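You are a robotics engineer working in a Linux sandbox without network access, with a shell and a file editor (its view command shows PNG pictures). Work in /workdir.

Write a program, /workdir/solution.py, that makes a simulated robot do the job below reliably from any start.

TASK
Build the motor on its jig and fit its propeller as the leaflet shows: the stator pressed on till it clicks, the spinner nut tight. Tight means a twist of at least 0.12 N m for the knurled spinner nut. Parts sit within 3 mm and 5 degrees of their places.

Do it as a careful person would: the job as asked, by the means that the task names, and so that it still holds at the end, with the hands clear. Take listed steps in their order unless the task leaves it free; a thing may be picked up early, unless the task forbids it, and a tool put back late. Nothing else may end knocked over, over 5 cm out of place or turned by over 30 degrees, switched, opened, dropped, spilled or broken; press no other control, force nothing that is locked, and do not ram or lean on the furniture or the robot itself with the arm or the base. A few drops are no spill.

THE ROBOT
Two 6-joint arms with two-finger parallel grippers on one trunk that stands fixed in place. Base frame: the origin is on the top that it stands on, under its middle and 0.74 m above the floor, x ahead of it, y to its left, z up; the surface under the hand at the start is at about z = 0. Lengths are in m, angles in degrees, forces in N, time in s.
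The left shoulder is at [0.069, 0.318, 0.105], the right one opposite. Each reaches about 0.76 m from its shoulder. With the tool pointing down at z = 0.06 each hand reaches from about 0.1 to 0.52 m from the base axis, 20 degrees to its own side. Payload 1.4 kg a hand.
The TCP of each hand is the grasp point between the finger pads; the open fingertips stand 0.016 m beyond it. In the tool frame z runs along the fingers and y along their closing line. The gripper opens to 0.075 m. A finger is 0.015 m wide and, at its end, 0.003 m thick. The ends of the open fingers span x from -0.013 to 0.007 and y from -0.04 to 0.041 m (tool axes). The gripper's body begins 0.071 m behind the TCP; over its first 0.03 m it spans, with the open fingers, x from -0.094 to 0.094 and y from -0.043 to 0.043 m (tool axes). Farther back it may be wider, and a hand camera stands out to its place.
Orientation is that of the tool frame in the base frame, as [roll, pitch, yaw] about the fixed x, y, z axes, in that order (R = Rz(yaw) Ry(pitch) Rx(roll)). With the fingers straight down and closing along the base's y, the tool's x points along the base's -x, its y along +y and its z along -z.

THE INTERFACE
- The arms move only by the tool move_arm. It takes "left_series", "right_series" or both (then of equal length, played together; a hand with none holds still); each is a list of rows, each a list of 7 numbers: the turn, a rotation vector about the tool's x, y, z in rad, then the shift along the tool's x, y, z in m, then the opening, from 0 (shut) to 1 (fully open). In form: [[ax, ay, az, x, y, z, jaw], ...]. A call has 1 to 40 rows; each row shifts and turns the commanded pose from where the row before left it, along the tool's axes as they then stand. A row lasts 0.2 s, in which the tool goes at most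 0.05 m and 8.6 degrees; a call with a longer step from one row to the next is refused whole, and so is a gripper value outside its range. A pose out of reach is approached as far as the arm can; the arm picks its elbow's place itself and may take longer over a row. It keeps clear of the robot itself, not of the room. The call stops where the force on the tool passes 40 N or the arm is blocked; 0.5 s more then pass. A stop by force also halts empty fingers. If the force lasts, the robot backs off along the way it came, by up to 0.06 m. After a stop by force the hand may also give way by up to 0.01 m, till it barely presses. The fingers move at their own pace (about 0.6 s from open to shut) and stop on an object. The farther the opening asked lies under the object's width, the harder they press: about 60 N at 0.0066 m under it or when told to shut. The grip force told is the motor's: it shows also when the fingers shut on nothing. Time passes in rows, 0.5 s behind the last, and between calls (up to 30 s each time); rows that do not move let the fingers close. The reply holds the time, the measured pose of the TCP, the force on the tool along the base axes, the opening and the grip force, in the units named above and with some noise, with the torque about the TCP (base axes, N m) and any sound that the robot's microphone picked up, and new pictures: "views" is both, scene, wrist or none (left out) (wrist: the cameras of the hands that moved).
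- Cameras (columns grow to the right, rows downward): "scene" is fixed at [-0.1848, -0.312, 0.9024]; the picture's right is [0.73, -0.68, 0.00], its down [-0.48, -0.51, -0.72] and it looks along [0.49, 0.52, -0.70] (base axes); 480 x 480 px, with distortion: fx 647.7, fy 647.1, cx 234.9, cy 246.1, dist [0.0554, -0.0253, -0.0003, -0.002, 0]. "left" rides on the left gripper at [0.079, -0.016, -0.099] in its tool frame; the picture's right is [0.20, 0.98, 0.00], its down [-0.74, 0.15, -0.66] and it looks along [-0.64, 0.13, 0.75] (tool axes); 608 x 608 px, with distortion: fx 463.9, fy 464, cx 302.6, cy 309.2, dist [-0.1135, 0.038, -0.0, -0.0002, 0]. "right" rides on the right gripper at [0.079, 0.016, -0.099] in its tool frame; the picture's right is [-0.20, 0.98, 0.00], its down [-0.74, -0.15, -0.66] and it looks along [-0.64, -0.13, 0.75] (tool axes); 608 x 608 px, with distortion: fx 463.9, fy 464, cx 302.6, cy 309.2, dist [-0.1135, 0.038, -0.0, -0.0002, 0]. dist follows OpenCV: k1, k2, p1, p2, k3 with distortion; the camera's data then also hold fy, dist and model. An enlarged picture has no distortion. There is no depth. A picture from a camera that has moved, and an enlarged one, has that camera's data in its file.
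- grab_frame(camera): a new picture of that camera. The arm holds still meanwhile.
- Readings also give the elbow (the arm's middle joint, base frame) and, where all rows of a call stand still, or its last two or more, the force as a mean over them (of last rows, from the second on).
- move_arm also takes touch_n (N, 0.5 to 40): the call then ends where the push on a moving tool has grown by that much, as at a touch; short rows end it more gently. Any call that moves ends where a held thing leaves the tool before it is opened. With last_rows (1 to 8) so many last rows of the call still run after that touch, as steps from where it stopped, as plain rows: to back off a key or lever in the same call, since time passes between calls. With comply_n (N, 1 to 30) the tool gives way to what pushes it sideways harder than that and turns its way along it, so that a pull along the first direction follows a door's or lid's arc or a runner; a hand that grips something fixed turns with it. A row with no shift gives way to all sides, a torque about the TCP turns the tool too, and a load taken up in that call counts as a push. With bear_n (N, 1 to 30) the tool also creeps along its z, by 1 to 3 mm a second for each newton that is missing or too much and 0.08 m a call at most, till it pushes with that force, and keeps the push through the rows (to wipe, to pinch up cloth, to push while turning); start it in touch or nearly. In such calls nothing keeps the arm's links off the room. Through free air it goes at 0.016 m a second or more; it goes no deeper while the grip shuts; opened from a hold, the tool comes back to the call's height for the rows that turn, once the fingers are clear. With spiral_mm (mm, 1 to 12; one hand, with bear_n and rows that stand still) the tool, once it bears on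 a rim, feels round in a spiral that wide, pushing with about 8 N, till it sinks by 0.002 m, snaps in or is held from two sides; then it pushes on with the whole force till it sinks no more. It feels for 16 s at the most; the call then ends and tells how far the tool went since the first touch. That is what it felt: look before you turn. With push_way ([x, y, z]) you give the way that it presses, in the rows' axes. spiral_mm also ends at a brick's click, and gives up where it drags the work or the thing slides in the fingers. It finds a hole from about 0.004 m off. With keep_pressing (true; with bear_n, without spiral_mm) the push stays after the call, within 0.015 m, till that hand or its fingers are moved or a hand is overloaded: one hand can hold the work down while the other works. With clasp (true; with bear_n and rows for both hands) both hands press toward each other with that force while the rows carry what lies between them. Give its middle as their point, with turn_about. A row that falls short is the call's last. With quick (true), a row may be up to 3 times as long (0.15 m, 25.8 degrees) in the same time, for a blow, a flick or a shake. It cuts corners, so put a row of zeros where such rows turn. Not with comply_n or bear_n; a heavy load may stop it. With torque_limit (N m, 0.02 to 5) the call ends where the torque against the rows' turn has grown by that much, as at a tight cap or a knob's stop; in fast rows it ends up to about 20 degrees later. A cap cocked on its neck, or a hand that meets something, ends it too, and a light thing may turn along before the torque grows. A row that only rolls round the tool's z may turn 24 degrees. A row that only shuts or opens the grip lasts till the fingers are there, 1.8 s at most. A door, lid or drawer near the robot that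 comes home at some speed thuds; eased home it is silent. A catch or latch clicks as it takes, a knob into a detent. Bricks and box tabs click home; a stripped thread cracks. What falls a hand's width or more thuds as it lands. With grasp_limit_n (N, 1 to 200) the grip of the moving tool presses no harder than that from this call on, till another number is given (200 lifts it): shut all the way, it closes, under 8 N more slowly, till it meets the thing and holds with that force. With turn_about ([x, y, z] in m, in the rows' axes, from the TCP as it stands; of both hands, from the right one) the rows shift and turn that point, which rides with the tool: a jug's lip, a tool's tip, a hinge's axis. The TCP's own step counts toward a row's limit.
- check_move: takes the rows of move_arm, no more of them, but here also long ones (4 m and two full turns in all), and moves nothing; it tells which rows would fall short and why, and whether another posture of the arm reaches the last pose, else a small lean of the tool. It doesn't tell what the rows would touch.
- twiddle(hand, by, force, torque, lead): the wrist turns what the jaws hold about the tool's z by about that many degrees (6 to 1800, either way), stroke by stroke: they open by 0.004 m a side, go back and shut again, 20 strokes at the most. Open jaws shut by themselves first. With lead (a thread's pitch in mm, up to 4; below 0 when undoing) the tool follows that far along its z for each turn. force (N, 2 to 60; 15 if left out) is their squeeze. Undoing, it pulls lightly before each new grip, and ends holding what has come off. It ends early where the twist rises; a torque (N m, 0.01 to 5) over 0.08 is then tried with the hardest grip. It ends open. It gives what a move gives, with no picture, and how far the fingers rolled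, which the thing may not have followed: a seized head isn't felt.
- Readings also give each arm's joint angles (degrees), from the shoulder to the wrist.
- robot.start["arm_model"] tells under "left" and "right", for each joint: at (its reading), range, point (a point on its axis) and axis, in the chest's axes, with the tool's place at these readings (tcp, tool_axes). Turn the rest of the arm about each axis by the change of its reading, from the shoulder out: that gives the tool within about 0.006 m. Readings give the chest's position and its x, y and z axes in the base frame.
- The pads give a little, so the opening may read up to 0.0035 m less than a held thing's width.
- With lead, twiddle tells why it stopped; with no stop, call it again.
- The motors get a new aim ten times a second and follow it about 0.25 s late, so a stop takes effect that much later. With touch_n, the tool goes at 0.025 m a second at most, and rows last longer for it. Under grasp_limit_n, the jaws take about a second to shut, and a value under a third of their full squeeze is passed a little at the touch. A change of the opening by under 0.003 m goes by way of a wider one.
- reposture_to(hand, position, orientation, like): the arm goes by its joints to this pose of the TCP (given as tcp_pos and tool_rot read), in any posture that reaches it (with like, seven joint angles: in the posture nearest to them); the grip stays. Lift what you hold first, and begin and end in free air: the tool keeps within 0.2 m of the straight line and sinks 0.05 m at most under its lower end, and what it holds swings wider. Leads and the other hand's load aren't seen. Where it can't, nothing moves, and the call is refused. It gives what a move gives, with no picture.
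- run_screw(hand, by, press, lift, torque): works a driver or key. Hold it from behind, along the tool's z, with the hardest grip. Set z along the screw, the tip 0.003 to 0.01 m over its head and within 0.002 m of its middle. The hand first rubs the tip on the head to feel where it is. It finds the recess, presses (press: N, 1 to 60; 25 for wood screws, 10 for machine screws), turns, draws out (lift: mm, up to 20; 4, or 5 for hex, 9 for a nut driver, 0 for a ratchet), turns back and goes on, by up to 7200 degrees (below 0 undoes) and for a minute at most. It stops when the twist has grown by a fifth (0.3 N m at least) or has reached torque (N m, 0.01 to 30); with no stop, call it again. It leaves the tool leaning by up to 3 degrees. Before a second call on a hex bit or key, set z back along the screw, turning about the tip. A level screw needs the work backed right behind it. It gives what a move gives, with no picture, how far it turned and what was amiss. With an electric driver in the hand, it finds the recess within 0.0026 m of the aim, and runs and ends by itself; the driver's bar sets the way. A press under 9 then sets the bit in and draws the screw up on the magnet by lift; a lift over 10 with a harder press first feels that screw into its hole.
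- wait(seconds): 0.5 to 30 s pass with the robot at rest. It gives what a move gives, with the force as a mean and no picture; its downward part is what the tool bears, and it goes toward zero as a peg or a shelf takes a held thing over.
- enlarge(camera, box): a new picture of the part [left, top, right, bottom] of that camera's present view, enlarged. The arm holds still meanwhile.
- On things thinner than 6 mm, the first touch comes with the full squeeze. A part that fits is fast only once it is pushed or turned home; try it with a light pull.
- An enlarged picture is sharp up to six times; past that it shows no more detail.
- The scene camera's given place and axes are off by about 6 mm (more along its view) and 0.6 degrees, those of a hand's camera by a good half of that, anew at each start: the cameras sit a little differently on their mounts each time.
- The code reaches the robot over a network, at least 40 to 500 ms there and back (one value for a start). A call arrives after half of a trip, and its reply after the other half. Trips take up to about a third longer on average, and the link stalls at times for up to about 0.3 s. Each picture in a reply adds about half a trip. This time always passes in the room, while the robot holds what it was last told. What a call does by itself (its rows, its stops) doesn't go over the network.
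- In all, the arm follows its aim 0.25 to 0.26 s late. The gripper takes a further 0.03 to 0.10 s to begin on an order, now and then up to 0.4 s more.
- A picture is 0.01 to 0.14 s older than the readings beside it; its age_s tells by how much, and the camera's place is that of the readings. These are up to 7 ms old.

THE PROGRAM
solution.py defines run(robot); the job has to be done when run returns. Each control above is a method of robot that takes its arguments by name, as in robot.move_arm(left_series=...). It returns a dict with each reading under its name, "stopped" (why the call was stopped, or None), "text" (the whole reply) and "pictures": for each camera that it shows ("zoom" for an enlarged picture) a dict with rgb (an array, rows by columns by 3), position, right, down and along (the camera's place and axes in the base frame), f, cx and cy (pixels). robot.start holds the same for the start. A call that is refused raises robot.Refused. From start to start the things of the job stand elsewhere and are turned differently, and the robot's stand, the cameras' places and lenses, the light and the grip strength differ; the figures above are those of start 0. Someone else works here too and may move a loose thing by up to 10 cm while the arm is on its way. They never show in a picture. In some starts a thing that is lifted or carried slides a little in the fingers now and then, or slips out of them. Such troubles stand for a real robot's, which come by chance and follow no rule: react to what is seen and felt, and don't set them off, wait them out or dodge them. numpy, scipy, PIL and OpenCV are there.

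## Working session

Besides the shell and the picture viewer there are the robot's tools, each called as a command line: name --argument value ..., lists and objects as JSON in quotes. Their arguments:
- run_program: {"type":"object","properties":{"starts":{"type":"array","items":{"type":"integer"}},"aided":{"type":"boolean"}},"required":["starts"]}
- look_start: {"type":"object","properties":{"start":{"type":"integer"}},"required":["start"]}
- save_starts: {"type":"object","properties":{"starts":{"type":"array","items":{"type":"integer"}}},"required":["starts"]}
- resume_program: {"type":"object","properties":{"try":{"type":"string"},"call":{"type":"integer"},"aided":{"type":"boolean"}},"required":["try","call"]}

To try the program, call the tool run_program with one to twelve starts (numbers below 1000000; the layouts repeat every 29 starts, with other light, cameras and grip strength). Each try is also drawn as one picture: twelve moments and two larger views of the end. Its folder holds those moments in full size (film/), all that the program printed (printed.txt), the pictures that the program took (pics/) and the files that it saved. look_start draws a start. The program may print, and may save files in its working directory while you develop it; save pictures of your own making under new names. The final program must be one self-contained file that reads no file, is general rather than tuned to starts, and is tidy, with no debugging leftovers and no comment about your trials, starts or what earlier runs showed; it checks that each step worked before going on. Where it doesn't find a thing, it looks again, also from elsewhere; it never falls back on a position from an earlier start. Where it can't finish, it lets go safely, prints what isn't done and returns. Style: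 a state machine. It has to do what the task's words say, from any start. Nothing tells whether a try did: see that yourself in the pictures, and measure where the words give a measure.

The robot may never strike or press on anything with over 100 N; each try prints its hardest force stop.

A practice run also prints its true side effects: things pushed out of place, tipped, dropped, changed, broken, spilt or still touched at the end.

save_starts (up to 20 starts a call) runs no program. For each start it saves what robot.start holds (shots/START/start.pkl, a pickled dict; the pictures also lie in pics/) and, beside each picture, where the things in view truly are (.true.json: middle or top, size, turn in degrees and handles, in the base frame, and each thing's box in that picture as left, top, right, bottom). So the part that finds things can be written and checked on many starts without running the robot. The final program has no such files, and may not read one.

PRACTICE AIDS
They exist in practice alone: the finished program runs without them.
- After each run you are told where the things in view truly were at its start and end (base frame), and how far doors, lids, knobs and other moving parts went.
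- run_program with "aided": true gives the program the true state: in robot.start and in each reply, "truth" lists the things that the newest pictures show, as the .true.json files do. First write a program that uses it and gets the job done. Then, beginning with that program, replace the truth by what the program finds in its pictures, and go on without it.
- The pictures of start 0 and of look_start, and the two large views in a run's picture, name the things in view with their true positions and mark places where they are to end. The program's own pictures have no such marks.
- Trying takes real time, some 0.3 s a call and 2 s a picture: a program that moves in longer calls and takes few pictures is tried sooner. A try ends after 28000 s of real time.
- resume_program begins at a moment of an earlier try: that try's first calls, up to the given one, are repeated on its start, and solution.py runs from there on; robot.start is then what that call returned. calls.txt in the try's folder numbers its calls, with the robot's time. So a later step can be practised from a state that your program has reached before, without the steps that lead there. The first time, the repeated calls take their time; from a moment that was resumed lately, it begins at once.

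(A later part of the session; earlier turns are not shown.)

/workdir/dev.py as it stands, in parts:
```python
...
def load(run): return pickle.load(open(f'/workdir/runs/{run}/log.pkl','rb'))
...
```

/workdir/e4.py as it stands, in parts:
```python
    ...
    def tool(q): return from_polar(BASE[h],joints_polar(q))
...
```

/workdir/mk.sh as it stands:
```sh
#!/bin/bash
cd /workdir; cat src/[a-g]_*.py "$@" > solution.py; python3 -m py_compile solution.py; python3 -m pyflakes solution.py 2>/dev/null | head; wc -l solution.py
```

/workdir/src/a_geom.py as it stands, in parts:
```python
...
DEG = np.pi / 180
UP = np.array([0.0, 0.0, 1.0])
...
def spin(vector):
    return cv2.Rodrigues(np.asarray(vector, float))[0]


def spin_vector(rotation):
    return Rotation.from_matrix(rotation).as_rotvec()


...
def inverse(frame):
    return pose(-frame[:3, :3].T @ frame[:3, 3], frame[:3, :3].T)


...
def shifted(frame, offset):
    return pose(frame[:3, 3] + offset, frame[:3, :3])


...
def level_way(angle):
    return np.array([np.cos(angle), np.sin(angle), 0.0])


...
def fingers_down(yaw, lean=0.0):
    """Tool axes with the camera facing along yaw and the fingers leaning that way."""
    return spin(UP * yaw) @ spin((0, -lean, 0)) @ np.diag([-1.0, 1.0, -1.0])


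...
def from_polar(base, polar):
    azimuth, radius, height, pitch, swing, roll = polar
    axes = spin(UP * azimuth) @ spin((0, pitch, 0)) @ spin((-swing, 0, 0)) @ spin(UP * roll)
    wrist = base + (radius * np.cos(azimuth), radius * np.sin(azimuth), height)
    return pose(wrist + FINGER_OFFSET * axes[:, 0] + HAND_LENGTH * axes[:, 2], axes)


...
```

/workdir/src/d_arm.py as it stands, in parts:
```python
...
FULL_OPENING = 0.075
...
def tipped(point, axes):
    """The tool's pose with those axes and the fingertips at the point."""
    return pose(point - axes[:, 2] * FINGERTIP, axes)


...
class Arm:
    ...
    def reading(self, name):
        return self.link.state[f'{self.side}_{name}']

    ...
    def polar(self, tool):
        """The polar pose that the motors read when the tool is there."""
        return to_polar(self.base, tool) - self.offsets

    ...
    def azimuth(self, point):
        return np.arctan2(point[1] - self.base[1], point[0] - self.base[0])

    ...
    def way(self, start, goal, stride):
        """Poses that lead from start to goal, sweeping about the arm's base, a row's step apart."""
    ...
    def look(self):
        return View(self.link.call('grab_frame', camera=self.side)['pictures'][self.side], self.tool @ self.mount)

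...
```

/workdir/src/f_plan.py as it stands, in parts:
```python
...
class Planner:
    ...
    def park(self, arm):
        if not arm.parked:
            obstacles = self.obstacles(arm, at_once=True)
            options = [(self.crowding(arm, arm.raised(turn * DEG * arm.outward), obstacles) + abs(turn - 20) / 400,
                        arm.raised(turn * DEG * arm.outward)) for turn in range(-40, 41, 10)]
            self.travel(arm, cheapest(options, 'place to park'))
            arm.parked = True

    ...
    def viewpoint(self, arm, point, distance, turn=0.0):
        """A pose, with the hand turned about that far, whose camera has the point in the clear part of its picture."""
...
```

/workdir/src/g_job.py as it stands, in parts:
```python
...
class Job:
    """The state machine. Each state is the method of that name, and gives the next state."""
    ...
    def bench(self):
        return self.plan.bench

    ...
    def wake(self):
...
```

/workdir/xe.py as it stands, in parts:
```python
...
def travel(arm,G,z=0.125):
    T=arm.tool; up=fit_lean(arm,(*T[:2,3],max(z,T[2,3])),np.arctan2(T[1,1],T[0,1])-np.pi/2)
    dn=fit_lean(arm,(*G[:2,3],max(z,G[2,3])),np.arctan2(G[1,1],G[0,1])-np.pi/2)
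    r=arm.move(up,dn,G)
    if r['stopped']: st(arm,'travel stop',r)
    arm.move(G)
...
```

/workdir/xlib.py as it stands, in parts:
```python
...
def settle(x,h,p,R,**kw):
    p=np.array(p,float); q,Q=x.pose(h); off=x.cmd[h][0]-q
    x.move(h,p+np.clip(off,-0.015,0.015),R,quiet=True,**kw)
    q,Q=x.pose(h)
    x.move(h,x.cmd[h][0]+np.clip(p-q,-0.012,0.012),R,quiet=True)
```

View /workdir/v/m1.png

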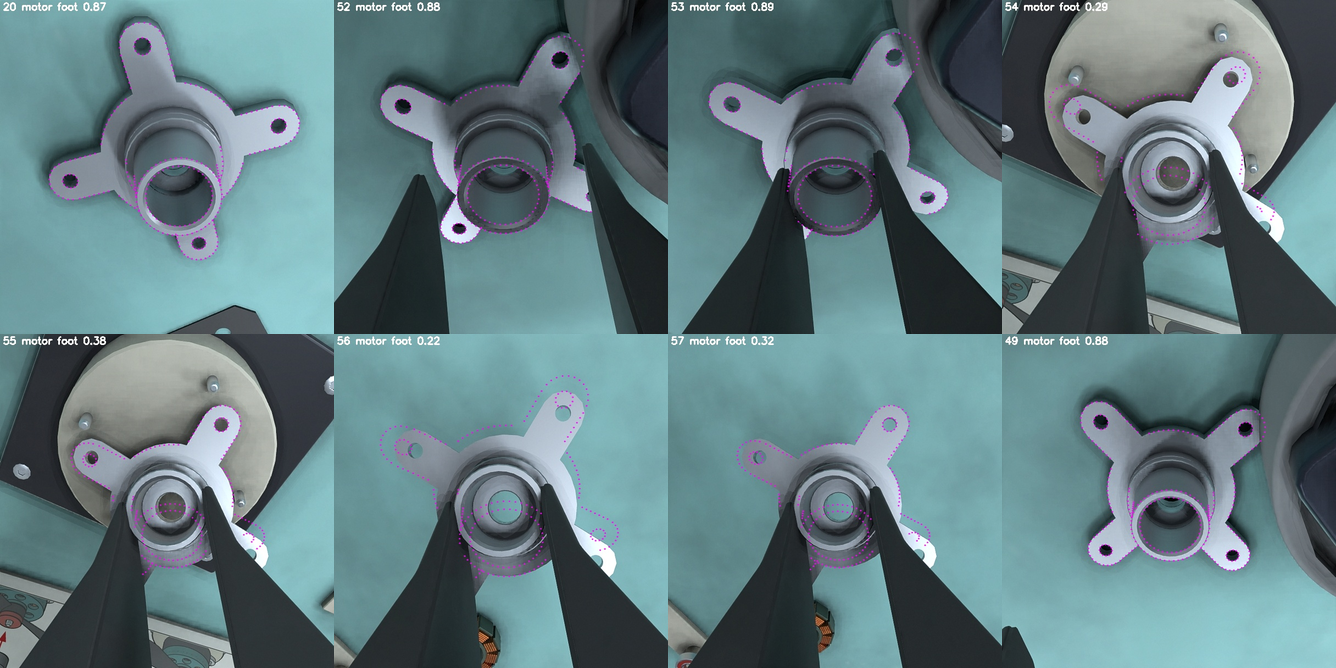

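```bash
cd /workdir; ls runs/024_start17/pics | tail -30; python3 - <<'E'
import json,glob,numpy as np
np.set_printoptions(precision=1,suppress=True)
for s,side in ((17,'right'),(4,'left')):
    fs=sorted(glob.glob(f'runs/024_start{s}/pics/*_{side}.json'))
    print(s,len(fs))
    for f in fs[-45:]:
        d=json.load(open(f)); 
        print(f.split('/')[-1],{k:(np.array(v)*1e3 if k=='position' else np.array(v)*57.3) for k,v in d.items() if k in('position','along')},d.get('time_s'))
E
```

```text
942_left.json
942_left.png
947_zoom.json
947_zoom.png
948_zoom.json
948_zoom.png
951_zoom.json
951_zoom.png
952_zoom.json
952_zoom.png
965_left.json
965_left.png
971_zoom.json
971_zoom.png
972_zoom.json
972_zoom.png
975_zoom.json
975_zoom.png
976_zoom.json
976_zoom.png
980_right.json
980_right.png
983_zoom.json
983_zoom.png
986_zoom.json
986_zoom.png
988_zoom.json
988_zoom.png
995_right.json
995_right.png
17 48
038_right.json {'position': array([155.7,  44.4, 310.6]), 'along': array([ 38.3, -11.8, -41. ])} None
068_right.json {'position': array([ 367.1, -192.5,  364.3]), 'along': array([ -4.7, -31.1, -47.9])} None
1007_right.json {'position': array([248.9, -88.7,  80.9]), 'along': array([20.5, 53. , -7.4])} None
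1018_right.json {'position': array([248.7, -88.6,  80.9]), 'along': array([20.6, 53. , -7.5])} None
1030_right.json {'position': array([263.9, -61.2,  68.4]), 'along': array([13.8, 55.3, -6.3])} None
1042_right.json {'position': array([272.2, -51.4,  73.1]), 'along': array([13.6, 55.6, -2.7])} None
1071_right.json {'position': array([249.2, -86.5,  78.9]), 'along': array([19.5, 53.5, -6.8])} None
1088_right.json {'position': array([249.9, -86. ,  77.4]), 'along': array([19.3, 53.4, -7.9])} None
1099_right.json {'position': array([255.7, -85.3,  74.9]), 'along': array([ 18.9,  53.1, -10.5])} None
1112_right.json {'position': array([255.6, -85.1,  75.3]), 'along': array([ 19. ,  53. , -10.6])} None
1123_right.json {'position': array([255.6, -85. ,  75.4]), 'along': array([ 19. ,  53. , -10.6])} None
1135_right.json {'position': array([255.3, -84.9,  75.8]), 'along': array([ 19. ,  53. , -10.8])} None
1147_right.json {'position': array([255.5, -84.8,  75.9]), 'along': array([ 19. ,  52.9, -10.9])} None
1152_right.json {'position': array([255.4, -84.8,  76. ]), 'along': array([ 19. ,  52.9, -10.9])} None
1172_right.json {'position': array([255.6, -84.8,  76.3]), 'along': array([ 19. ,  52.9, -11.1])} None
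1189_right.json {'position': array([255.6, -84.7,  76.5]), 'along': array([ 19. ,  52.9, -11.1])} None
1201_right.json {'position': array([255.5, -84.5,  76.4]), 'along': array([ 19. ,  52.9, -11.2])} None
357_right.json {'position': array([ 229. , -247.6,  265.9]), 'along': array([ 44.6,   1. , -36. ])} None
359_right.json {'position': array([ 228.9, -247.6,  265.9]), 'along': array([ 44.6,   1. , -36. ])} None
383_right.json {'position': array([186.1,  18.1, 196.7]), 'along': array([-20.9,  29.8, -44.3])} None
387_right.json {'position': array([199.9, -31.6, 192.9]), 'along': array([ 11.2,  34.4, -44.5])} None
535_right.json {'position': array([ 140.1, -279.3,  224.3]), 'along': array([ 37.5,  -6.4, -42.9])} None
555_right.json {'position': array([ 93.2, -54.1, 195.7]), 'along': array([ 14.2,  35.5, -42.7])} None
636_right.json {'position': array([247.3, -87.4,  80.4]), 'along': array([19.9, 53.4, -5.5])} None
653_right.json {'position': array([247.5, -83.8,  80.3]), 'along': array([19.2, 53.7, -5.6])} None
666_right.json {'position': array([247.5, -83.8,  80.3]), 'along': array([19.2, 53.7, -5.9])} None
680_right.json {'position': array([247.9, -83.2,  80. ]), 'along': array([19.1, 53.7, -6.2])} None
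690_right.json {'position': array([248.1, -83.5,  79.7]), 'along': array([19.1, 53.6, -6.4])} None
704_right.json {'position': array([248.3, -83.5,  79.2]), 'along': array([19. , 53.6, -6.7])} None
719_right.json {'position': array([248.5, -83.3,  78.7]), 'along': array([19. , 53.6, -7. ])} None
732_right.json {'position': array([248.8, -83.6,  78.3]), 'along': array([18.9, 53.6, -7.3])} None
743_right.json {'position': array([248.9, -83.3,  77.8]), 'along': array([18.8, 53.6, -7.4])} None
755_right.json {'position': array([249.2, -83.3,  77.7]), 'along': array([18.7, 53.6, -7.6])} None
767_right.json {'position': array([249.2, -83.3,  77.5]), 'along': array([18.7, 53.6, -7.7])} None
780_right.json {'position': array([265.6, -56.3,  72.3]), 'along': array([13.9, 55.5, -3. ])} None
792_right.json {'position': array([266.6, -55.6,  74.4]), 'along': array([14.4, 55.4, -2.5])} None
804_right.json {'position': array([269. , -52.1,  76.8]), 'along': array([14.4, 55.5, -1.1])} None
859_right.json {'position': array([248. , -88.2,  82.3]), 'along': array([20.6, 53.1, -6.2])} None
879_right.json {'position': array([248.1, -88. ,  83.2]), 'along': array([20.7, 53. , -6.6])} None
890_right.json {'position': array([247.9, -87.8,  83.2]), 'along': array([20.7, 53. , -6.7])} None
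901_right.json {'position': array([247.7, -87.7,  83.3]), 'along': array([20.6, 53. , -6.9])} None
915_right.json {'position': array([263.2, -61.5,  68.6]), 'along': array([13.9, 55.3, -6.2])} None
927_right.json {'position': array([271.8, -51.8,  73.8]), 'along': array([13.7, 55.6, -2.5])} None
980_right.json {'position': array([249. , -89.4,  80. ]), 'along': array([20.5, 53.1, -6.8])} None
995_right.json {'position': array([248.8, -88.9,  80.6]), 'along': array([20.5, 53. , -7.2])} None
4 48
037_left.json {'position': array([346.9, 142.1, 301.2]), 'along': array([-11. , -43.2, -36. ])} None
066_left.json {'position': array([328.6, 116. , 363. ]), 'along': array([  3.1,  31.5, -47.8])} None
1010_left.json {'position': array([237.4,  68.8,  96.8]), 'along': array([ 41.9, -34.6, -18.2])} None
1021_left.json {'position': array([237.8,  69.1,  96.4]), 'along': array([ 41.9, -34.7, -18.2])} None
1034_left.json {'position': array([238. ,  69.1,  96.3]), 'along': array([ 41.9, -34.6, -18.2])} None
1046_left.json {'position': array([238. ,  69.1,  96.3]), 'along': array([ 41.9, -34.6, -18.2])} None
1058_left.json {'position': array([254.6,  33.9,  89.5]), 'along': array([ 46.9, -29.9, -13.7])} None
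1071_left.json {'position': array([256.8,  31.1,  91.9]), 'along': array([ 47. , -30.3, -12.2])} None
1081_left.json {'position': array([256.9,  30. ,  93.4]), 'along': array([ 47. , -30.7, -11.6])} None
1094_left.json {'position': array([257.2,  29.3,  94.3]), 'along': array([ 46.9, -31. , -11.1])} None
126_left.json {'position': array([286. , 164.4, 222.6]), 'along': array([ 35.1, -11.2, -43.9])} None
148_left.json {'position': array([157.1,  26.9, 192.8]), 'along': array([ 21.1, -31. , -43.4])} None
207_left.json {'position': array([282.3, 223.2, 229.2]), 'along': array([ 36.6,  -3.2, -43.9])} None
227_left.json {'position': array([106.4,  71.4, 195.6]), 'along': array([ 16.6, -33. , -43.8])} None
284_left.json {'position': array([277.2, 250.4, 224.4]), 'along': array([ 36.9,   0.7, -43.8])} None
305_left.json {'position': array([161.8,  24. , 207.2]), 'along': array([ 14.4, -23.3, -50.3])} None
510_left.json {'position': array([271.4, 154.2, 214.7]), 'along': array([ 37.3, -15.4, -40.7])} None
529_left.json {'position': array([ 95.7,  52.8, 193. ]), 'along': array([ 12.5, -34.2, -44.2])} None
666_left.json {'position': array([235.1,  68.8,  97.4]), 'along': array([ 42.6, -34.4, -16.9])} None
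681_left.json {'position': array([235.8,  68.9,  97.2]), 'along': array([ 42.4, -34.5, -17.2])} None
695_left.json {'position': array([235.9,  68.7,  97. ]), 'along': array([ 42.4, -34.4, -17.5])} None
706_left.json {'position': array([236.2,  68.5,  97.1]), 'along': array([ 42.3, -34.3, -17.7])} None
716_left.json {'position': array([236.2,  68.3,  96.7]), 'along': array([ 42.3, -34.2, -17.9])} None
727_left.json {'position': array([236.4,  68.3,  96.3]), 'along': array([ 42.3, -34.2, -18.1])} None
737_left.json {'position': array([236.4,  68.3,  96.3]), 'along': array([ 42.2, -34.1, -18.3])} None
749_left.json {'position': array([236.5,  68.1,  96. ]), 'along': array([ 42.2, -34.1, -18.4])} None
760_left.json {'position': array([236.4,  68.2,  96. ]), 'along': array([ 42.2, -34.1, -18.4])} None
771_left.json {'position': array([236.5,  68.1,  95.8]), 'along': array([ 42.2, -34.1, -18.4])} None
784_left.json {'position': array([236.5,  68.1,  95.7]), 'along': array([ 42.2, -34.1, -18.4])} None
796_left.json {'position': array([236.6,  68.1,  95.6]), 'along': array([ 42.2, -34.1, -18.4])} None
808_left.json {'position': array([236.6,  68.1,  95.5]), 'along': array([ 42.2, -34.1, -18.4])} None
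819_left.json {'position': array([237. ,  68.2,  95.4]), 'along': array([ 42.2, -34.1, -18.4])} None
834_left.json {'position': array([256. ,  33.5,  93.2]), 'along': array([ 47. , -30.4, -12.1])} None
846_left.json {'position': array([255.9,  33.9,  94.6]), 'along': array([ 46.8, -30.8, -11.9])} None
859_left.json {'position': array([256. ,  32.2,  96.1]), 'along': array([ 46.7, -31.3, -10.9])} None
888_left.json {'position': array([235.5,  68.9,  95.6]), 'along': array([ 42.3, -34.6, -17.2])} None
905_left.json {'position': array([236.4,  68.8,  96.3]), 'along': array([ 42.2, -34.6, -17.6])} None
917_left.json {'position': array([236.8,  69. ,  96.5]), 'along': array([ 42.1, -34.6, -17.7])} None
929_left.json {'position': array([236.8,  68.7,  96.4]), 'along': array([ 42.1, -34.6, -17.8])} None
940_left.json {'position': array([237. ,  68.7,  96.5]), 'along': array([ 42. , -34.6, -17.9])} None
951_left.json {'position': array([237.2,  69.1,  96.7]), 'along': array([ 42. , -34.6, -17.9])} None
962_left.json {'position': array([237.3,  69.1,  96.7]), 'along': array([ 42. , -34.6, -18. ])} None
973_left.json {'position': array([237.4,  69.1,  96.7]), 'along': array([ 41.9, -34.6, -18. ])} None
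986_left.json {'position': array([237.3,  68.8,  96.8]), 'along': array([ 41.9, -34.7, -18.1])} None
999_left.json {'position': array([237.3,  68.8,  96.7]), 'along': array([ 41.9, -34.6, -18.1])} None
```

```bash
cd /workdir
grep -n "check\|short" runs/001*/printed.txt | cut -c1-900 | head; ls runs | head -40 | tr '\n' ' '; ls v | tr '\n' ' ' | head -c 2500; cat dv.py
```

```text
002_start0 003_start0 004_start0 005_start0 006_start0 007_start0 007_start2 008_start0 008_start2 009_start0 010_start0 011_start0 012_start0 013_start0 013_start2 014_start0 015_start0 016_start0 016_start29 017_start0 017_start29 017_start58 018_start0 018_start29 018_start58 019_start0 019_start29 019_start58 019_start87 020_start1 020_start13 021_start0 021_start10 021_start14 021_start15 021_start19 021_start2 021_start3 021_start4 021_start8 a.jpg a.png b.png c.png m.png m00.png m01.png m02.png m03.png m04.png m08.png m1.png m10.png m13.png m14.png m15.png m19.png o1.txt o2.txt res0.pkl res8.pkl import pickle, sys, time, json, glob
from PIL import Image
for f in sorted(glob.glob('/workdir/src/[a-f]_*.py')): exec(open(f).read())
np.set_printoptions(precision=2, suppress=True, linewidth=200)
def mm(v): return np.round(np.asarray(v)*1e3,1)
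def ax(F): return np.round(F[:2,2]/DEG,1)
def sheet(ims,out,cols,scale=1.0):
    ims=[Image.fromarray(i).resize((int(608*scale),int(608*scale*i.shape[0]/i.shape[1])),Image.LANCZOS) for i in ims]
    w=ims[0].width; h=max(i.height for i in ims); M=Image.new('RGB',(w*cols,h*((len(ims)+cols-1)//cols)))
    for k,i in enumerate(ims): M.paste(i,((k%cols)*w,(k//cols)*h))
    M.save(out)
def draw(view,items,screens=(),text='',gain=1.0):
    im=np.clip(view.rgb*gain,0,255).astype(np.uint8)
    for k,(shape,frame) in enumerate(items):
        for p in Trace(view,shape,frame,screens).pixels: cv2.circle(im,tuple(int(round(c*16)) for c in p),14,[(255,0,255),(0,255,0),(0,200,255),(255,255,0)][k%4],-1,cv2.LINE_AA,4)
    cv2.putText(im,text,(5,18),0,0.6,(255,255,255),2); return im
def snapview(f):
    d=pickle.load(open(f,'rb'))
    return View(dict(rgb=d['rgb'],f=d['focal'][0],fy=d['focal'][1],cx=d['centre'][0]+.5,cy=d['centre'][1]+.5,dist=d['dist']),d['frame']),d
def picview(f,frame=None):
    j=json.load(open(f.replace('.png','.json'))); j['rgb']=np.array(Image.open(f).convert('RGB')); return View(j,frame)
KINDS={k.name:k for k in (JIG,SEAT)+PARTS}grep: runs/001*/printed.txt: No such file or directory
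```

```bash
cd /workdir; ls runs/024_start17/film runs/024_start4/film; cat src/b_vision.py
```

```text
runs/024_start17/film:
00_0s.png
01_47s.png
02_101s.png
03_166s.png
04_267s.png
05_416s.png
06_575s.png
07_748s.png
08_942s.png
09_1170s.png
10_1441s.png
11_1699s.png

runs/024_start4/film:
00_0s.png
01_37s.png
02_99s.png
03_143s.png
04_223s.png
05_309s.png
06_484s.png
07_667s.png
08_831s.png
09_981s.png
10_1216s.png
11_1413s.png

# ---------------------------------------------------------------- pictures

CHANNELS = np.float32([[0.0, 0.0, 0.0], [1 / 3, 1 / 3, 1 / 3], [1.0, -1.0, 0.0], [0.5, 0.5, -1.0]])
ANY, LIGHT, WARM, YELLOW = 0, 1, 2, 3
BOTH, NEAR, FAR = 0, 1, -1
BINS = 16

# Ranges of redness, blueness and brightness, as logarithms and compared with the bench's mat.
PAINTS = dict(
    mat=((-0.09, 0.09), (-0.05, 0.05), (-0.8, 0.55)),
    cream=((0.17, 0.42), (-0.16, 0.0), (-0.45, 0.9)),
    backdrop=((-0.09, 0.42), (-0.16, 0.05), (-0.6, 0.9)),
    steel=((0.11, 0.34), (-0.01, 0.12), (-1.0, 0.7)),
    black=((0.11, 0.38), (-0.04, 0.13), (-2.2, -0.4)),
    teal=((-1.2, -0.14), (-0.06, 0.14), (-1.6, 0.1)),
    seal=((0.38, 1.2), (-0.1, 0.08), (-1.3, 0.2)),
    red=((0.9, 2.6), (-0.3, 0.12), (-1.7, 0.1)),
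    brass=((0.15, 0.58), (-1.2, -0.16), (-1.2, 0.4)),
    copper=((0.45, 1.3), (-0.9, -0.12), (-1.4, 0.2)))


class View:
    """A picture with its lens, placed by frame in whatever frame the caller works in."""

    def __init__(self, picture, frame=None):
        self.rgb = np.asarray(picture['rgb'])
        self.size = self.rgb.shape[0]
        self.focal = np.array([picture['f'], picture.get('fy', picture['f'])], float)
        self.centre = np.array([picture['cx'], picture['cy']], float) - 0.5
        self.dist = np.asarray(picture.get('dist', np.zeros(5)), float)
        if frame is None:
            axes = np.stack([picture['right'], picture['down'], picture['along']], axis=1)
            frame = pose(picture['position'], Rotation.from_matrix(axes).as_matrix())
        self.frame = frame
        self.smooth = cv2.GaussianBlur(self.rgb.astype(np.float32), (0, 0), 0.9)
        self.maps, self.paints = {}, {}

    @property
    def eye(self):
        return self.frame[:3, 3]

    def project(self, points):
        local = (points - self.eye) @ self.frame[:3, :3]
        flat = np.clip(local[..., :2] / np.maximum(local[..., 2:], 1e-3), -3, 3)
        if self.dist.any():
            k1, k2, p1, p2 = self.dist[:4]
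            x, y = flat[..., :1], flat[..., 1:]
            r2 = np.minimum(x * x + y * y, 1.2)
            flat = flat * (1 + r2 * (k1 + k2 * r2) + 2 * p1 * y + 2 * p2 * x) + r2 * np.array([p2, p1])
        return flat * self.focal + self.centre

    def rays(self, pixels):
        flat = (np.asarray(pixels, float) - self.centre) / self.focal
        flat = cv2.undistortPoints(flat.reshape(-1, 1, 2), np.eye(3), self.dist).reshape(flat.shape)
        return np.concatenate([flat, np.ones(flat.shape[:-1] + (1,))], -1) @ self.frame[:3, :3].T

    def on_plane(self, pixels, height):
        rays = self.rays(pixels)
        return self.eye + rays * ((height - self.eye[2]) / np.minimum(rays[..., 2:], -1e-3))

    def scale(self, point):
        """Pixels per metre at that point."""
        return self.focal[0] / max((point - self.eye) @ self.frame[:3, 2], 0.02)

    def shows(self, pixels, margin=2):
        return np.all((pixels >= margin) & (pixels <= self.size - 1 - margin), axis=-1)

    def colours(self, pixels):
        grid = np.float32(pixels).reshape(-1, pixels.shape[-2], 2)
        out = cv2.remap(self.smooth, grid, None, cv2.INTER_LINEAR, borderMode=cv2.BORDER_REPLICATE)
        return out.reshape(pixels.shape[:-1] + (3,))

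    def paint(self, name):
        """Which pixels have that paint."""
        if not self.paints:
            level = np.log(self.smooth + 8)
            tones = np.dstack([level[..., 0] - level[..., 1], level[..., 2] - level[..., 1], level.mean(2)])
            sample = tones[::4, ::4].reshape(-1, 3)
            sample = sample[(sample[:, 0] < -0.13) & (sample[:, 2] > 3.8)]
            mat = np.median(sample, axis=0) if len(sample) > 500 else np.full(3, 9.0)
            for paint, ranges in PAINTS.items():
                self.paints[paint] = cv2.inRange(tones, *(mat + np.transpose(ranges))) > 0
        return self.paints[name]

    def in_plain_sight(self, screens, border=8):
        """Which pixels look past the screens, with a border of so many pixels."""
        ticks = np.arange(self.size // 4) * 4 + 1.5
        far = self.eye + self.rays(np.dstack(np.meshgrid(ticks, ticks)).reshape(-1, 2))
        hidden = np.uint8(hidden_by(screens, far, self.eye)).reshape(len(ticks), -1)
        hidden = cv2.dilate(hidden, np.ones((2 * (border // 4) + 1,) * 2, np.uint8))
        return cv2.resize(hidden, (self.size, self.size), interpolation=cv2.INTER_NEAREST) == 0

    def sample(self, mask, pixels):
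        cells = np.clip(np.rint(pixels).astype(int), 0, self.size - 1)
        return mask[cells[..., 1], cells[..., 0]] & self.shows(pixels)

    def edge_maps(self, shrink):
        """For each channel and direction, how clearly an edge runs through each pixel."""
        if shrink not in self.maps:
            size = self.size // shrink
            small = cv2.resize(self.smooth[:size * shrink, :size * shrink], (size, size), interpolation=cv2.INTER_AREA)
            level = cv2.blur(small.mean(2), (5, 5)) + 25
            gx, gy = (cv2.Sobel(small, cv2.CV_32F, *way, scale=0.25) / level[..., None] for way in ((1, 0), (0, 1)))
            maps = np.zeros((len(CHANNELS), BINS, size, size), np.uint8)
            for k in range(BINS // 2):
                c, s = np.cos(2 * np.pi * k / BINS), np.sin(2 * np.pi * k / BINS)
                across, along = np.float32(c) * gx + np.float32(s) * gy, np.float32(c) * gy - np.float32(s) * gx
                for channel in range(len(CHANNELS)):
                    step, slant = response(across, channel), np.abs(response(along, channel))
                    for index, signed in ((k, step), (k + BINS // 2, step if channel == ANY else -step)):
                        clear = np.maximum(signed - 1.5 * slant, 0)
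                        maps[channel, index] = 255 * clear / (clear + 0.05)
            self.maps[shrink] = maps
        return self.maps[shrink]


def response(change, channel):
    if channel == ANY:
        return np.sqrt(np.einsum('...i,...i->...', change, change) / 2)
    return change @ CHANNELS[channel]


# ---------------------------------------------------------------- shapes

class Barrel:
    """An upright solid or hollow cylinder that hides what lies behind it."""

    def __init__(self, outer, bottom, top, inner=0.0, at=(0.0, 0.0)):
        self.outer, self.bottom, self.top, self.inner = outer * MM, bottom * MM, top * MM, inner * MM
        self.at = np.array([*at, 0.0]) * MM

    def hides(self, points, eye):
        start, way = points - self.at, eye - points
        rise = np.where(np.abs(way[:, 2]) < 1e-9, 1e-9, way[:, 2])
        cuts = np.sort([(self.bottom - start[:, 2]) / rise, (self.top - start[:, 2]) / rise], axis=0)
        first, last = np.maximum(cuts[0], 0), np.minimum(cuts[1], 1)
        start, way = start[:, :2], way[:, :2]
        nearest = np.clip(-(start * way).sum(1) / ((way * way).sum(1) + 1e-12), first, last)
        radii = [np.linalg.norm(start + way * t[:, None], axis=1) for t in (nearest, first, last)]
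        return (last > first) & (radii[0] < self.outer) & (np.maximum(radii[1], radii[2]) > self.inner)

    def gap(self, points):
        """About how far each point is from it; below zero inside."""
        aside = np.hypot(points[..., 0] - self.at[0], points[..., 1] - self.at[1]) - self.outer
        return np.maximum(aside, points[..., 2] - self.top)


class Hull:
    """A convex solid that hides what lies behind it."""

    def __init__(self, corners):
        self.planes = np.unique(np.round(ConvexHull(np.asarray(corners, float) * MM).equations, 7), axis=0)

    def hides(self, points, eye):
        height = points @ self.planes[:, :3].T + self.planes[:, 3]
        rate = (eye - points) @ self.planes[:, :3].T
        cut = -height / np.where(np.abs(rate) < 1e-12, 1e-12, rate)
        return np.where(rate < 0, cut, 0).max(1).clip(0) < np.where(rate >= 0, cut, 1).min(1).clip(None, 1)

    def gap(self, points):
        return (points @ self.planes[:, :3].T + self.planes[:, 3]).max(-1)


class Raised:
    """The solids of a shape, raised by some millimetres."""

    def __init__(self, shape, lift):
        self.shape, self.lift = shape, UP * lift * MM

    def hides(self, points, eye):
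        return self.shape.hides(points - self.lift, eye - self.lift)


def block(xs, ys, zs):
    return Hull([(x, y, z) for x in xs for y in ys for z in zs])


def ring(radius, height, count, phase=0):
    angle = phase * DEG + np.arange(count) * 2 * np.pi / count
    return np.stack([radius * np.cos(angle), radius * np.sin(angle), height + 0 * angle], axis=1)


class Shape:
    """The edges, solids and coloured faces of a thing. It is built in millimetres.

    An edge's channel names what is stronger on its inner side; below zero, on its outer side.
    An edge marked NEAR or FAR counts only where its outer side faces toward or away from the eye.
    """

    def __init__(self, pitch, symmetry=0.0):
        self.pitch, self.symmetry = pitch, symmetry
        self.edges, self.flanks, self.solids, self.faces = [], [], [], []

    def edge(self, points, tangents, outward, channel, weight, side=BOTH):
        rows = np.broadcast_arrays(points * MM, tangents, outward, np.array([[channel, weight, side]]))
        self.edges.append(np.concatenate(rows, axis=1))
        return self

    def circle(self, radius, height, channel=ANY, at=(0.0, 0.0), arc=(0, 360), weight=1.0, side=BOTH):
        span = (arc[1] - arc[0]) * DEG
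        count = int(max(radius * span / self.pitch, 2 * span))
        angle = arc[0] * DEG + span * (np.arange(count) + 0.5) / count
        outward = np.stack([np.cos(angle), np.sin(angle), 0 * angle], axis=1)
        return self.edge(outward * radius + (*at, height), np.cross(UP, outward), outward, channel, weight, side)

    def line(self, start, end, channel=ANY, outward=None, weight=1.0, side=BOTH):
        start, end = np.array(start, float), np.array(end, float)
        count = int(max(np.linalg.norm(end - start) / self.pitch, 2))
        points = start + (end - start) * ((np.arange(count) + 0.5) / count)[:, None]
        tangent = unit(end - start)
        outward = np.cross(tangent, UP) if outward is None else outward
        return self.edge(points, tangent, outward, channel, weight, side)

    def outline(self, corners, height, channel=ANY, weight=1.0, side=BOTH):
        for start, end in zip(corners, [*corners[1:], corners[0]]):
            self.line((*start, height), (*end, height), channel, weight=weight, side=side)
        return self

    def flank(self, low, high, channel=ANY, at=(0.0, 0.0), weight=1.0):
        """The two sides of a cone or cylinder between two (radius, height) pairs."""
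        self.flanks.append((np.array([low, high]) * MM, np.array([*at, 0.0]) * MM, channel, weight))
        return self

    def solid(self, *solids):
        self.solids += solids
        return self

    def band(self, paint, share, radius, height):
        """At least that share of a circle about its axis has the paint."""
        self.faces.append((paint, share, ring(radius, height, 10) * MM, False))
        return self

    def patches(self, paint, share, points):
        """At least that share of the points, which turn with the thing, have the paint."""
        self.faces.append((paint, share, np.array(points) * MM, True))
        return self

    def include(self, other, lift):
        """Take over the edges and solids of another shape, raised by lift."""
        self.edges += [rows + np.eye(12)[2] * lift * MM for rows in other.edges]
        self.flanks += [(ends + (0, lift * MM), *rest) for ends, *rest in other.flanks]
        return self.solid(Raised(other, lift))

    @cached_property
    def radius(self):
        return max(np.hypot(rows[:, 0], rows[:, 1]).max() for rows in self.edges)

    @cached_property
    def turns(self):
        """Turns about its axis that make it look different."""
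        step = min(4 * MM / self.radius, 6 * DEG)
        return np.linspace(0, self.symmetry * DEG, max(int(self.symmetry * DEG / step), 1), endpoint=False)

    def hides(self, points, eye):
        hidden = np.zeros(len(points), bool)
        for solid in self.solids:
            hidden |= solid.hides(points, eye)
        return hidden

    def edges_from(self, eye):
        """Rows of point, tangent, outward way, channel and weight, with the flanks as seen from eye."""
        rows = list(self.edges)
        for ((r0, z0), (r1, z1)), at, channel, weight in self.flanks:
            offset = eye - at
            apart = (r0 + (r1 - r0) * (offset[2] - z0) / (z1 - z0)) / max(np.hypot(offset[0], offset[1]), 1e-6)
            if abs(apart) < 0.95:
                count = int(max((z1 - z0) / MM / self.pitch, 2))
                along = ((np.arange(count) + 0.5) / count)[:, None]
                for angle in np.arctan2(offset[1], offset[0]) + np.arccos(apart) * np.array([-1, 1]):
                    outward = np.array([np.cos(angle), np.sin(angle), 0.0])
                    start, end = at + outward * r0 + UP * z0, at + outward * r1 + UP * z1
                    parts = start + (end - start) * along, unit(end - start), outward, np.array([channel, weight, BOTH])
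                    rows.append(np.concatenate(np.broadcast_arrays(*parts), axis=1))
        rows = np.concatenate(rows)
        return rows[rows[:, 11] * (unit(eye - rows[:, :3]) * rows[:, 6:9]).sum(1) >= 0]


def hidden_by(screens, points, eye):
    """Which points are out of sight behind the (shape, frame) pairs."""
    hidden = np.zeros(len(points), bool)
    for shape, frame in screens:
        back = inverse(frame)
        hidden |= shape.hides(carry(back, points), carry(back, eye))
    return hidden


class Trace:
    """The edge points of a shape that a view should show, and how they lie in the picture."""

    def __init__(self, view, shape, frame, screens=(), margin=3):
        rows = shape.edges_from(carry(inverse(frame), view.eye))
        points = carry(frame, rows[:, :3])
        pixels = view.project(points)
        lifted = points + 0.4 * MM * unit(view.eye - points)
        facing = ~hidden_by([(shape, frame)], lifted, view.eye)
        keep = facing & view.shows(pixels, margin) & ~hidden_by(screens, lifted, view.eye)
        self.share = rows[keep, 10].sum() / max(rows[facing, 10].sum(), 1e-6)
        rows, self.points, self.pixels = rows[keep], points[keep], pixels[keep]
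        self.local, self.channel, self.weight = rows[:, :3], rows[:, 9].astype(int), rows[:, 10]
        self.along = unit(view.project(self.points + 1e-5 * rows[:, 3:6] @ frame[:3, :3].T) - self.pixels)
        outward = view.project(self.points + 1e-5 * rows[:, 6:9] @ frame[:3, :3].T) - self.pixels
        normal = self.along[:, ::-1] * (1, -1)
        flip = ((normal * outward).sum(1) > 0) == (self.channel >= 0)
        self.normal = np.where(flip[:, None], -normal, normal)
        self.channel = np.abs(self.channel)

    def search(self, view, reach):
        """Offset in pixels along each normal to the likeliest edge within reach, and its clearness."""
        stride = max(1.0, reach / 10)
        steps = np.arange(-np.ceil(reach / stride) - 2, np.ceil(reach / stride) + 3) * stride
        line = self.pixels[:, None] + self.normal[:, None] * steps[None, :, None]
        profile = sum(view.colours(line + side * self.along[:, None]) for side in (-1.5, 0, 1.5)) / 3
        change = (profile[:, 2:] - profile[:, :-2]) / (profile.mean((1, 2)) + 25)[:, None, None]
        strength = np.zeros(change.shape[:2])
        for channel in np.unique(self.channel):
            strength[self.channel == channel] = response(change[self.channel == channel], channel)
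        before, middle, after = strength[:, :-2], strength[:, 1:-1], strength[:, 2:]
        peak = (middle >= before) & (middle > after) & (middle > 0.012)
        offsets = steps[2:-2] + stride * 0.5 * (after - before) / np.maximum(2 * middle - before - after, 1e-6)
        clear = np.where(peak, middle / (np.abs(middle) + 0.05), 0)
        best = (clear * np.exp(-0.5 * (np.clip(offsets / reach, -9, 9) / 0.7) ** 2)).argmax(1)
        rows = np.arange(len(best))
        return np.where(peak[rows, best], offsets[rows, best], 0), clear[rows, best]


def scan(view, shape, frames, offsets, screens=(), grain=1.0 * MM, count=1):
    """Try each frame at each offset against the picture's edges; gives the best few that lie apart."""
    shrink = int(np.clip(round(grain * view.scale(frames[0][:3, 3])), 1, 16))
    maps, table = view.edge_maps(shrink), np.zeros((len(frames), len(offsets)))
    for row, frame in zip(table, frames):
        trace = Trace(view, shape, frame, screens, margin=-20)
        if len(trace.points) < 12:
            continue
        pick = np.unique(np.linspace(0, len(trace.points) - 1, 140).astype(int))
        way = np.round(np.arctan2(trace.normal[pick, 1], trace.normal[pick, 0]) * BINS / (2 * np.pi)).astype(int) % BINS
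        pixels = view.project(np.float32(trace.points[pick][None] + offsets[:, None]))
        cells = np.clip(((pixels + 0.5) / shrink).astype(int), 0, maps.shape[-1] - 1)
        found = maps[trace.channel[pick], way, cells[..., 1], cells[..., 0]] * view.shows(pixels)
        row[:] = found @ trace.weight[pick] / (255 * trace.weight[pick].sum())
    best, spots = [], view.project(frames[0][:3, 3] + offsets)
    for _ in range(count):
        row, column = np.unravel_index(table.argmax(), table.shape)
        best.append(shifted(frames[row], offsets[column]))
        table[row, np.linalg.norm(spots - spots[column], axis=1) < 1.6 * shrink] = 0
    return best


def lattice(reach, step, heights=(0.0,)):
    ticks = np.arange(-np.ceil(reach / step), np.ceil(reach / step) + 1) * step
    return np.array([(x, y, z) for x in ticks for y in ticks for z in heights if np.hypot(x, y) <= reach + step])


def nudged(frame, step):
    return pose(frame[:3, 3] + step[:3], spin(step[3:]) @ frame[:3, :3])


def fit(views, shape, frame, slack, screens=(), reach=1.5 * MM, prior=None):
    """Move frame till the shape's edges lie on the pictures' edges.

    slack is how far it is expected to differ from prior: three shifts and three turns.
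    Gives the frame, how well its visible edges were found (0 to 1), and the share that is visible.
    """
    prior = frame if prior is None else prior
    stiffness = 1 / np.asarray(slack, float) ** 2
    support = share = 0.0
    for shrink in (1.0, 1.0, 0.7, 0.5, 0.35, 0.25, 0.2):
        rows = []
        for view in views:
            trace = Trace(view, shape, frame, screens)
            if len(trace.points) >= 8:
                span = max(reach * shrink * view.scale(frame[:3, 3]), 2.5)
                offsets, clear = trace.search(view, span)
                rows.append((view, trace, trace.pixels + trace.normal * offsets[:, None], clear, span))
        if not rows:
            return frame, 0.0, 0.0
        for _ in range(3):
            drift = np.concatenate([frame[:3, 3] - prior[:3, 3], spin_vector(frame[:3, :3] @ prior[:3, :3].T)])
            normal, pull, found = np.diag(stiffness), -stiffness * drift, []
            for view, trace, targets, clear, span in rows:
                points = carry(frame, trace.local)
                pixels = view.project(points)
                miss = ((targets - pixels) * trace.normal).sum(1)
                slope = ((view.project(points + 1e-5 * np.eye(3)[:, None]) - pixels) * trace.normal).sum(2).T / 1e-5
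                slope = np.concatenate([slope, np.cross(points - frame[:3, 3], slope)], axis=1)
                weight = trace.weight * clear / (1 + (miss / (0.3 * span)) ** 2) ** 2
                weight = weight * min(1.0, 60 / len(miss)) / (0.25 * span) ** 2
                normal, pull = normal + (slope.T * weight) @ slope, pull + (slope.T * weight) @ miss
                close = np.exp(-0.5 * (miss / max(0.15 * MM * view.scale(frame[:3, 3]), 0.8)) ** 2)
                found.append(np.average(close * np.minimum(2 * clear, 1), weights=trace.weight))
            frame = nudged(frame, np.linalg.solve(normal, pull))
        support, share = float(np.mean(found)), max(row[1].share for row in rows)
    return frame, support, share


def locate(view, shape, guesses, spread, slack, screens=()):
    """Search for the shape within spread of the guessed frames, then fit it."""
    origin = guesses[0][:3, 3]
    grain = float(np.clip(shape.radius / 25, spread / 16, max(spread / 16, 1.5 * MM)))
    rung = grain * np.linalg.norm(view.eye - origin) / shape.radius
    depths = np.outer(np.arange(-round(slack[2] / rung), round(slack[2] / rung) + 1) * rung, unit(view.eye - origin))
    count = 3 if len(depths) == 1 else 2 if len(depths) == 3 else 1
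    starts = [start for depth in depths for start in scan(view, shape, guesses, lattice(spread, grain) + depth, screens, grain, count)]
    return max((fit([view], shape, start, slack, screens, 1.5 * grain) for start in starts), key=lambda found: found[1])


def spot(view, shape, level, plain, farthest, count=3):
    """Frames on that level where the plain part of the picture has the shape's paints, the likeliest first."""
    paint, _, points, _ = shape.faces[0]
    stride, top = 2 if shape.radius < 0.03 else 3, UP * points[0, 2]
    busy = cv2.blur(np.float32(view.paint(paint) & plain), (31, 31)) > 0.015
    if not busy[::stride, ::stride].any():
        return []
    origins = view.on_plane(np.argwhere(busy[::stride, ::stride])[:, ::-1] * stride, level + top[2]) - top
    origins = origins[np.linalg.norm(origins - view.eye, axis=1) < farthest]
    yaws, scores, turned_yet = np.zeros(len(origins)), np.zeros(len(origins)), False
    for paint, least, points, turning in shape.faces:
        if turning and not turned_yet:
            yaws, turned_yet = np.tile(shape.turns, len(origins)), True
            origins, scores = np.repeat(origins, len(shape.turns), axis=0), np.repeat(scores, len(shape.turns))
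        flat = np.exp(1j * yaws)[:, None] * (points[:, 0] + 1j * points[:, 1])
        pixels = view.project(origins[:, None] + np.dstack([flat.real, flat.imag, 0 * flat.real + points[:, 2]]))
        share = view.sample(view.paint(paint) & plain, pixels).sum(1) / np.maximum(view.sample(plain, pixels).sum(1), 0.7 * len(points))
        origins, yaws, scores = (values[share >= least] for values in (origins, yaws, scores + share))
    found = []
    while len(origins) and len(found) < count:
        apart = np.linalg.norm(origins - origins[scores.argmax()], axis=1)
        best = (apart < 0.004) & (scores > scores.max() - 0.05)
        found.append(upright(*origins[best].mean(0), yaws[scores.argmax()]))
        origins, yaws, scores = (values[apart > min(shape.radius, 0.03) + 0.005] for values in (origins, yaws, scores))
    return found
```

```bash
cd /workdir; cat > e17.py <<'E'


import pickle
np.set_printoptions(precision=1, suppress=True, linewidth=200)
_out=open('out.txt','w')
def say(*a): print(*a,file=_out,flush=True)
def rows_to(arm,poses):
    read=[from_polar(arm.base,arm.polar(p)) for p in [arm.tool,*poses]]
    return [[*map(float,spin_vector(s[:3,:3])),*map(float,s[:3,3]),float(arm.opening/FULL_OPENING)] for s in (inverse(a)@b for a,b in zip(read,read[1:]))]
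def check(arm,poses):
    r=arm.link.robot.check_move(**{arm.side+'_series':rows_to(arm,poses)})
    return r
def run(robot):
    job=Job(robot); job.wake(); plan=job.plan; L,R=job.arms
    plan.bench.fence=plan.bench.fence[:1]*0+[0,0,-1]
    C=np.array([0.30,0.0,0.08])   # imaginary jig origin, in the air
    data=[]
    def brace(dip,roll,w,turn=0):
        az=R.azimuth(C)+turn*DEG; way=level_way(az)
        axes=spin(UP*az)@spin((0,(90+dip)*DEG,0))@spin(UP*roll*DEG)
        return tipped(C+UP*0.060-way*np.sqrt(max(0.027**2-(w/2)**2,0)),axes)
    # pictures of the right hand from the left camera
    R.opening=0.034; plan.travel(R,brace(28,0,0.034))
    for k,(pt,d,turn) in enumerate(((R.tool[:3,3]-R.tool[:3,2]*0.07+UP*0.03,0.36,0),(R.tool[:3,3]-R.tool[:3,2]*0.07+UP*0.03,0.36,80))):
        try:
            R.parked=True; v=plan.viewpoint(L,pt,d,turn*DEG); plan.travel(L,v); view=L.look()
            data.append(dict(rgb=view.rgb,focal=view.focal,centre=view.centre,dist=view.dist,frame=view.frame,tool=R.tool,w=R.reading('grip_width')))
        except Trouble as t: say('trouble',t)
    for dip,roll in ((28,90),(28,-90),(60,0)):
        R.settle(shifted(brace(dip,roll,0.034),UP*0.0)); view=L.look()
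        data.append(dict(rgb=view.rgb,focal=view.focal,centre=view.centre,dist=view.dist,frame=view.frame,tool=R.tool,w=R.reading('grip_width')))
    pickle.dump(data,open('hands.pkl','wb'))
    plan.park(L); L.opening=0.022
    first=True; res=[]
    for dip,roll,w in ((28,0,0.054),(28,0,0.034),(30,90,0.0),(28,35,0.034)):
        R.opening=w; R.settle(brace(dip,roll,w)); way=level_way(R.azimuth(C))
        for lean in (0,15):
            for yaw in range(-100,101,25):
                goal=tipped(C+UP*0.093,fingers_down(L.azimuth(C)+yaw*DEG,lean*DEG))
                poses=[p for p in L.way(L.tool,shifted(goal,way*0.09),0.15)]
                poses=[poses[i] for i in np.unique(np.linspace(0,len(poses)-1,8).astype(int))]; n=len(poses)
                poses+=[shifted(goal,way*a) for a in np.arange(0.08,-0.041,-0.004)]
                r=check(L,poses)
                if first: say({k:v for k,v in r.items() if k!='pictures'}); first=False
                say('brace',dip,roll,w,'lean',lean,'yaw',yaw,'n',n,'|',r['text'][:420].replace('\n',' / '))
                res.append(dict(R=R.tool,w=R.reading('grip_width'),poses=poses,text=r['text']))
    pickle.dump(res,open('checks.pkl','wb'))
    plan.park(R)
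    # toward the mast
    res=[]
    for yaw in (-100,-50,0,50,100):
      for y in (0.14,0.0,-0.1):
        poses=[tipped(np.array([x,y,0.02]),fingers_down(R.azimuth(np.array([x,y,0]))+yaw*DEG)) for x in np.arange(0.24,-0.03,-0.01)]
        pre=R.way(R.tool,poses[0],0.15); pre=[pre[i] for i in np.unique(np.linspace(0,len(pre)-1,8).astype(int))]
        r=check(R,pre+poses); say('mast',yaw,y,'n',len(pre),'|',r['text'][:420].replace('\n',' / '))
        res.append(dict(poses=pre+poses,text=r['text']))
    pickle.dump(res,open('mast.pkl','wb'))
E
./mk.sh e17.py
```

```text
2184 solution.py
```

run_program --starts '[5]' --aided true

```text
start 5: the program ran to its end; ended at 112 s after 132 calls; force stops 0; side effects: none; picture: runs/025_start5/film.png
truly, at the start (base frame, m): motor foot middle [0.143, 0.161, 0.014], turned -26.0 degrees; ball bearing middle [0.368, 0.363, 0.017], turned -90.0 degrees; ball bearing middle [0.368, 0.259, 0.017], turned -90.0 degrees; brass spacer middle [0.366, 0.326, 0.013], turned -94.0 degrees; rotor bell middle [0.298, 0.182, 0.027], turned 9.0 degrees; black propeller middle [0.388, -0.22, 0.019], turned -90.0 degrees; red washer middle [0.368, 0.207, 0.017], turned -90.0 degrees; copper wound stator middle [0.19, -0.045, 0.007], turned 107.0 degrees; knurled spinner nut middle [0.343, -0.317, 0.013], turned 21.0 degrees; ear defenders middle [0.618, 0.53, 0.041], turned -70.0 degrees; leaflet middle [0.614, 0.064, 0.133], turned -96.0 degrees; sticky notes middle [0.658, -0.42, 0.005], turned -78.0 degrees
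truly, at the end (base frame, m): motor foot middle [0.143, 0.161, 0.014], turned -26.0 degrees; ball bearing middle [0.368, 0.363, 0.017], turned -90.0 degrees; ball bearing middle [0.368, 0.259, 0.017], turned -90.0 degrees; brass spacer middle [0.366, 0.326, 0.013], turned -94.0 degrees; rotor bell middle [0.298, 0.182, 0.027], turned 9.0 degrees; black propeller middle [0.388, -0.22, 0.019], turned -90.0 degrees; red washer middle [0.368, 0.207, 0.017], turned -90.0 degrees; copper wound stator middle [0.19, -0.045, 0.007], turned 107.0 degrees; knurled spinner nut middle [0.343, -0.317, 0.013], turned 21.0 degrees; ear defenders middle [0.618, 0.53, 0.041], turned -70.0 degrees
```

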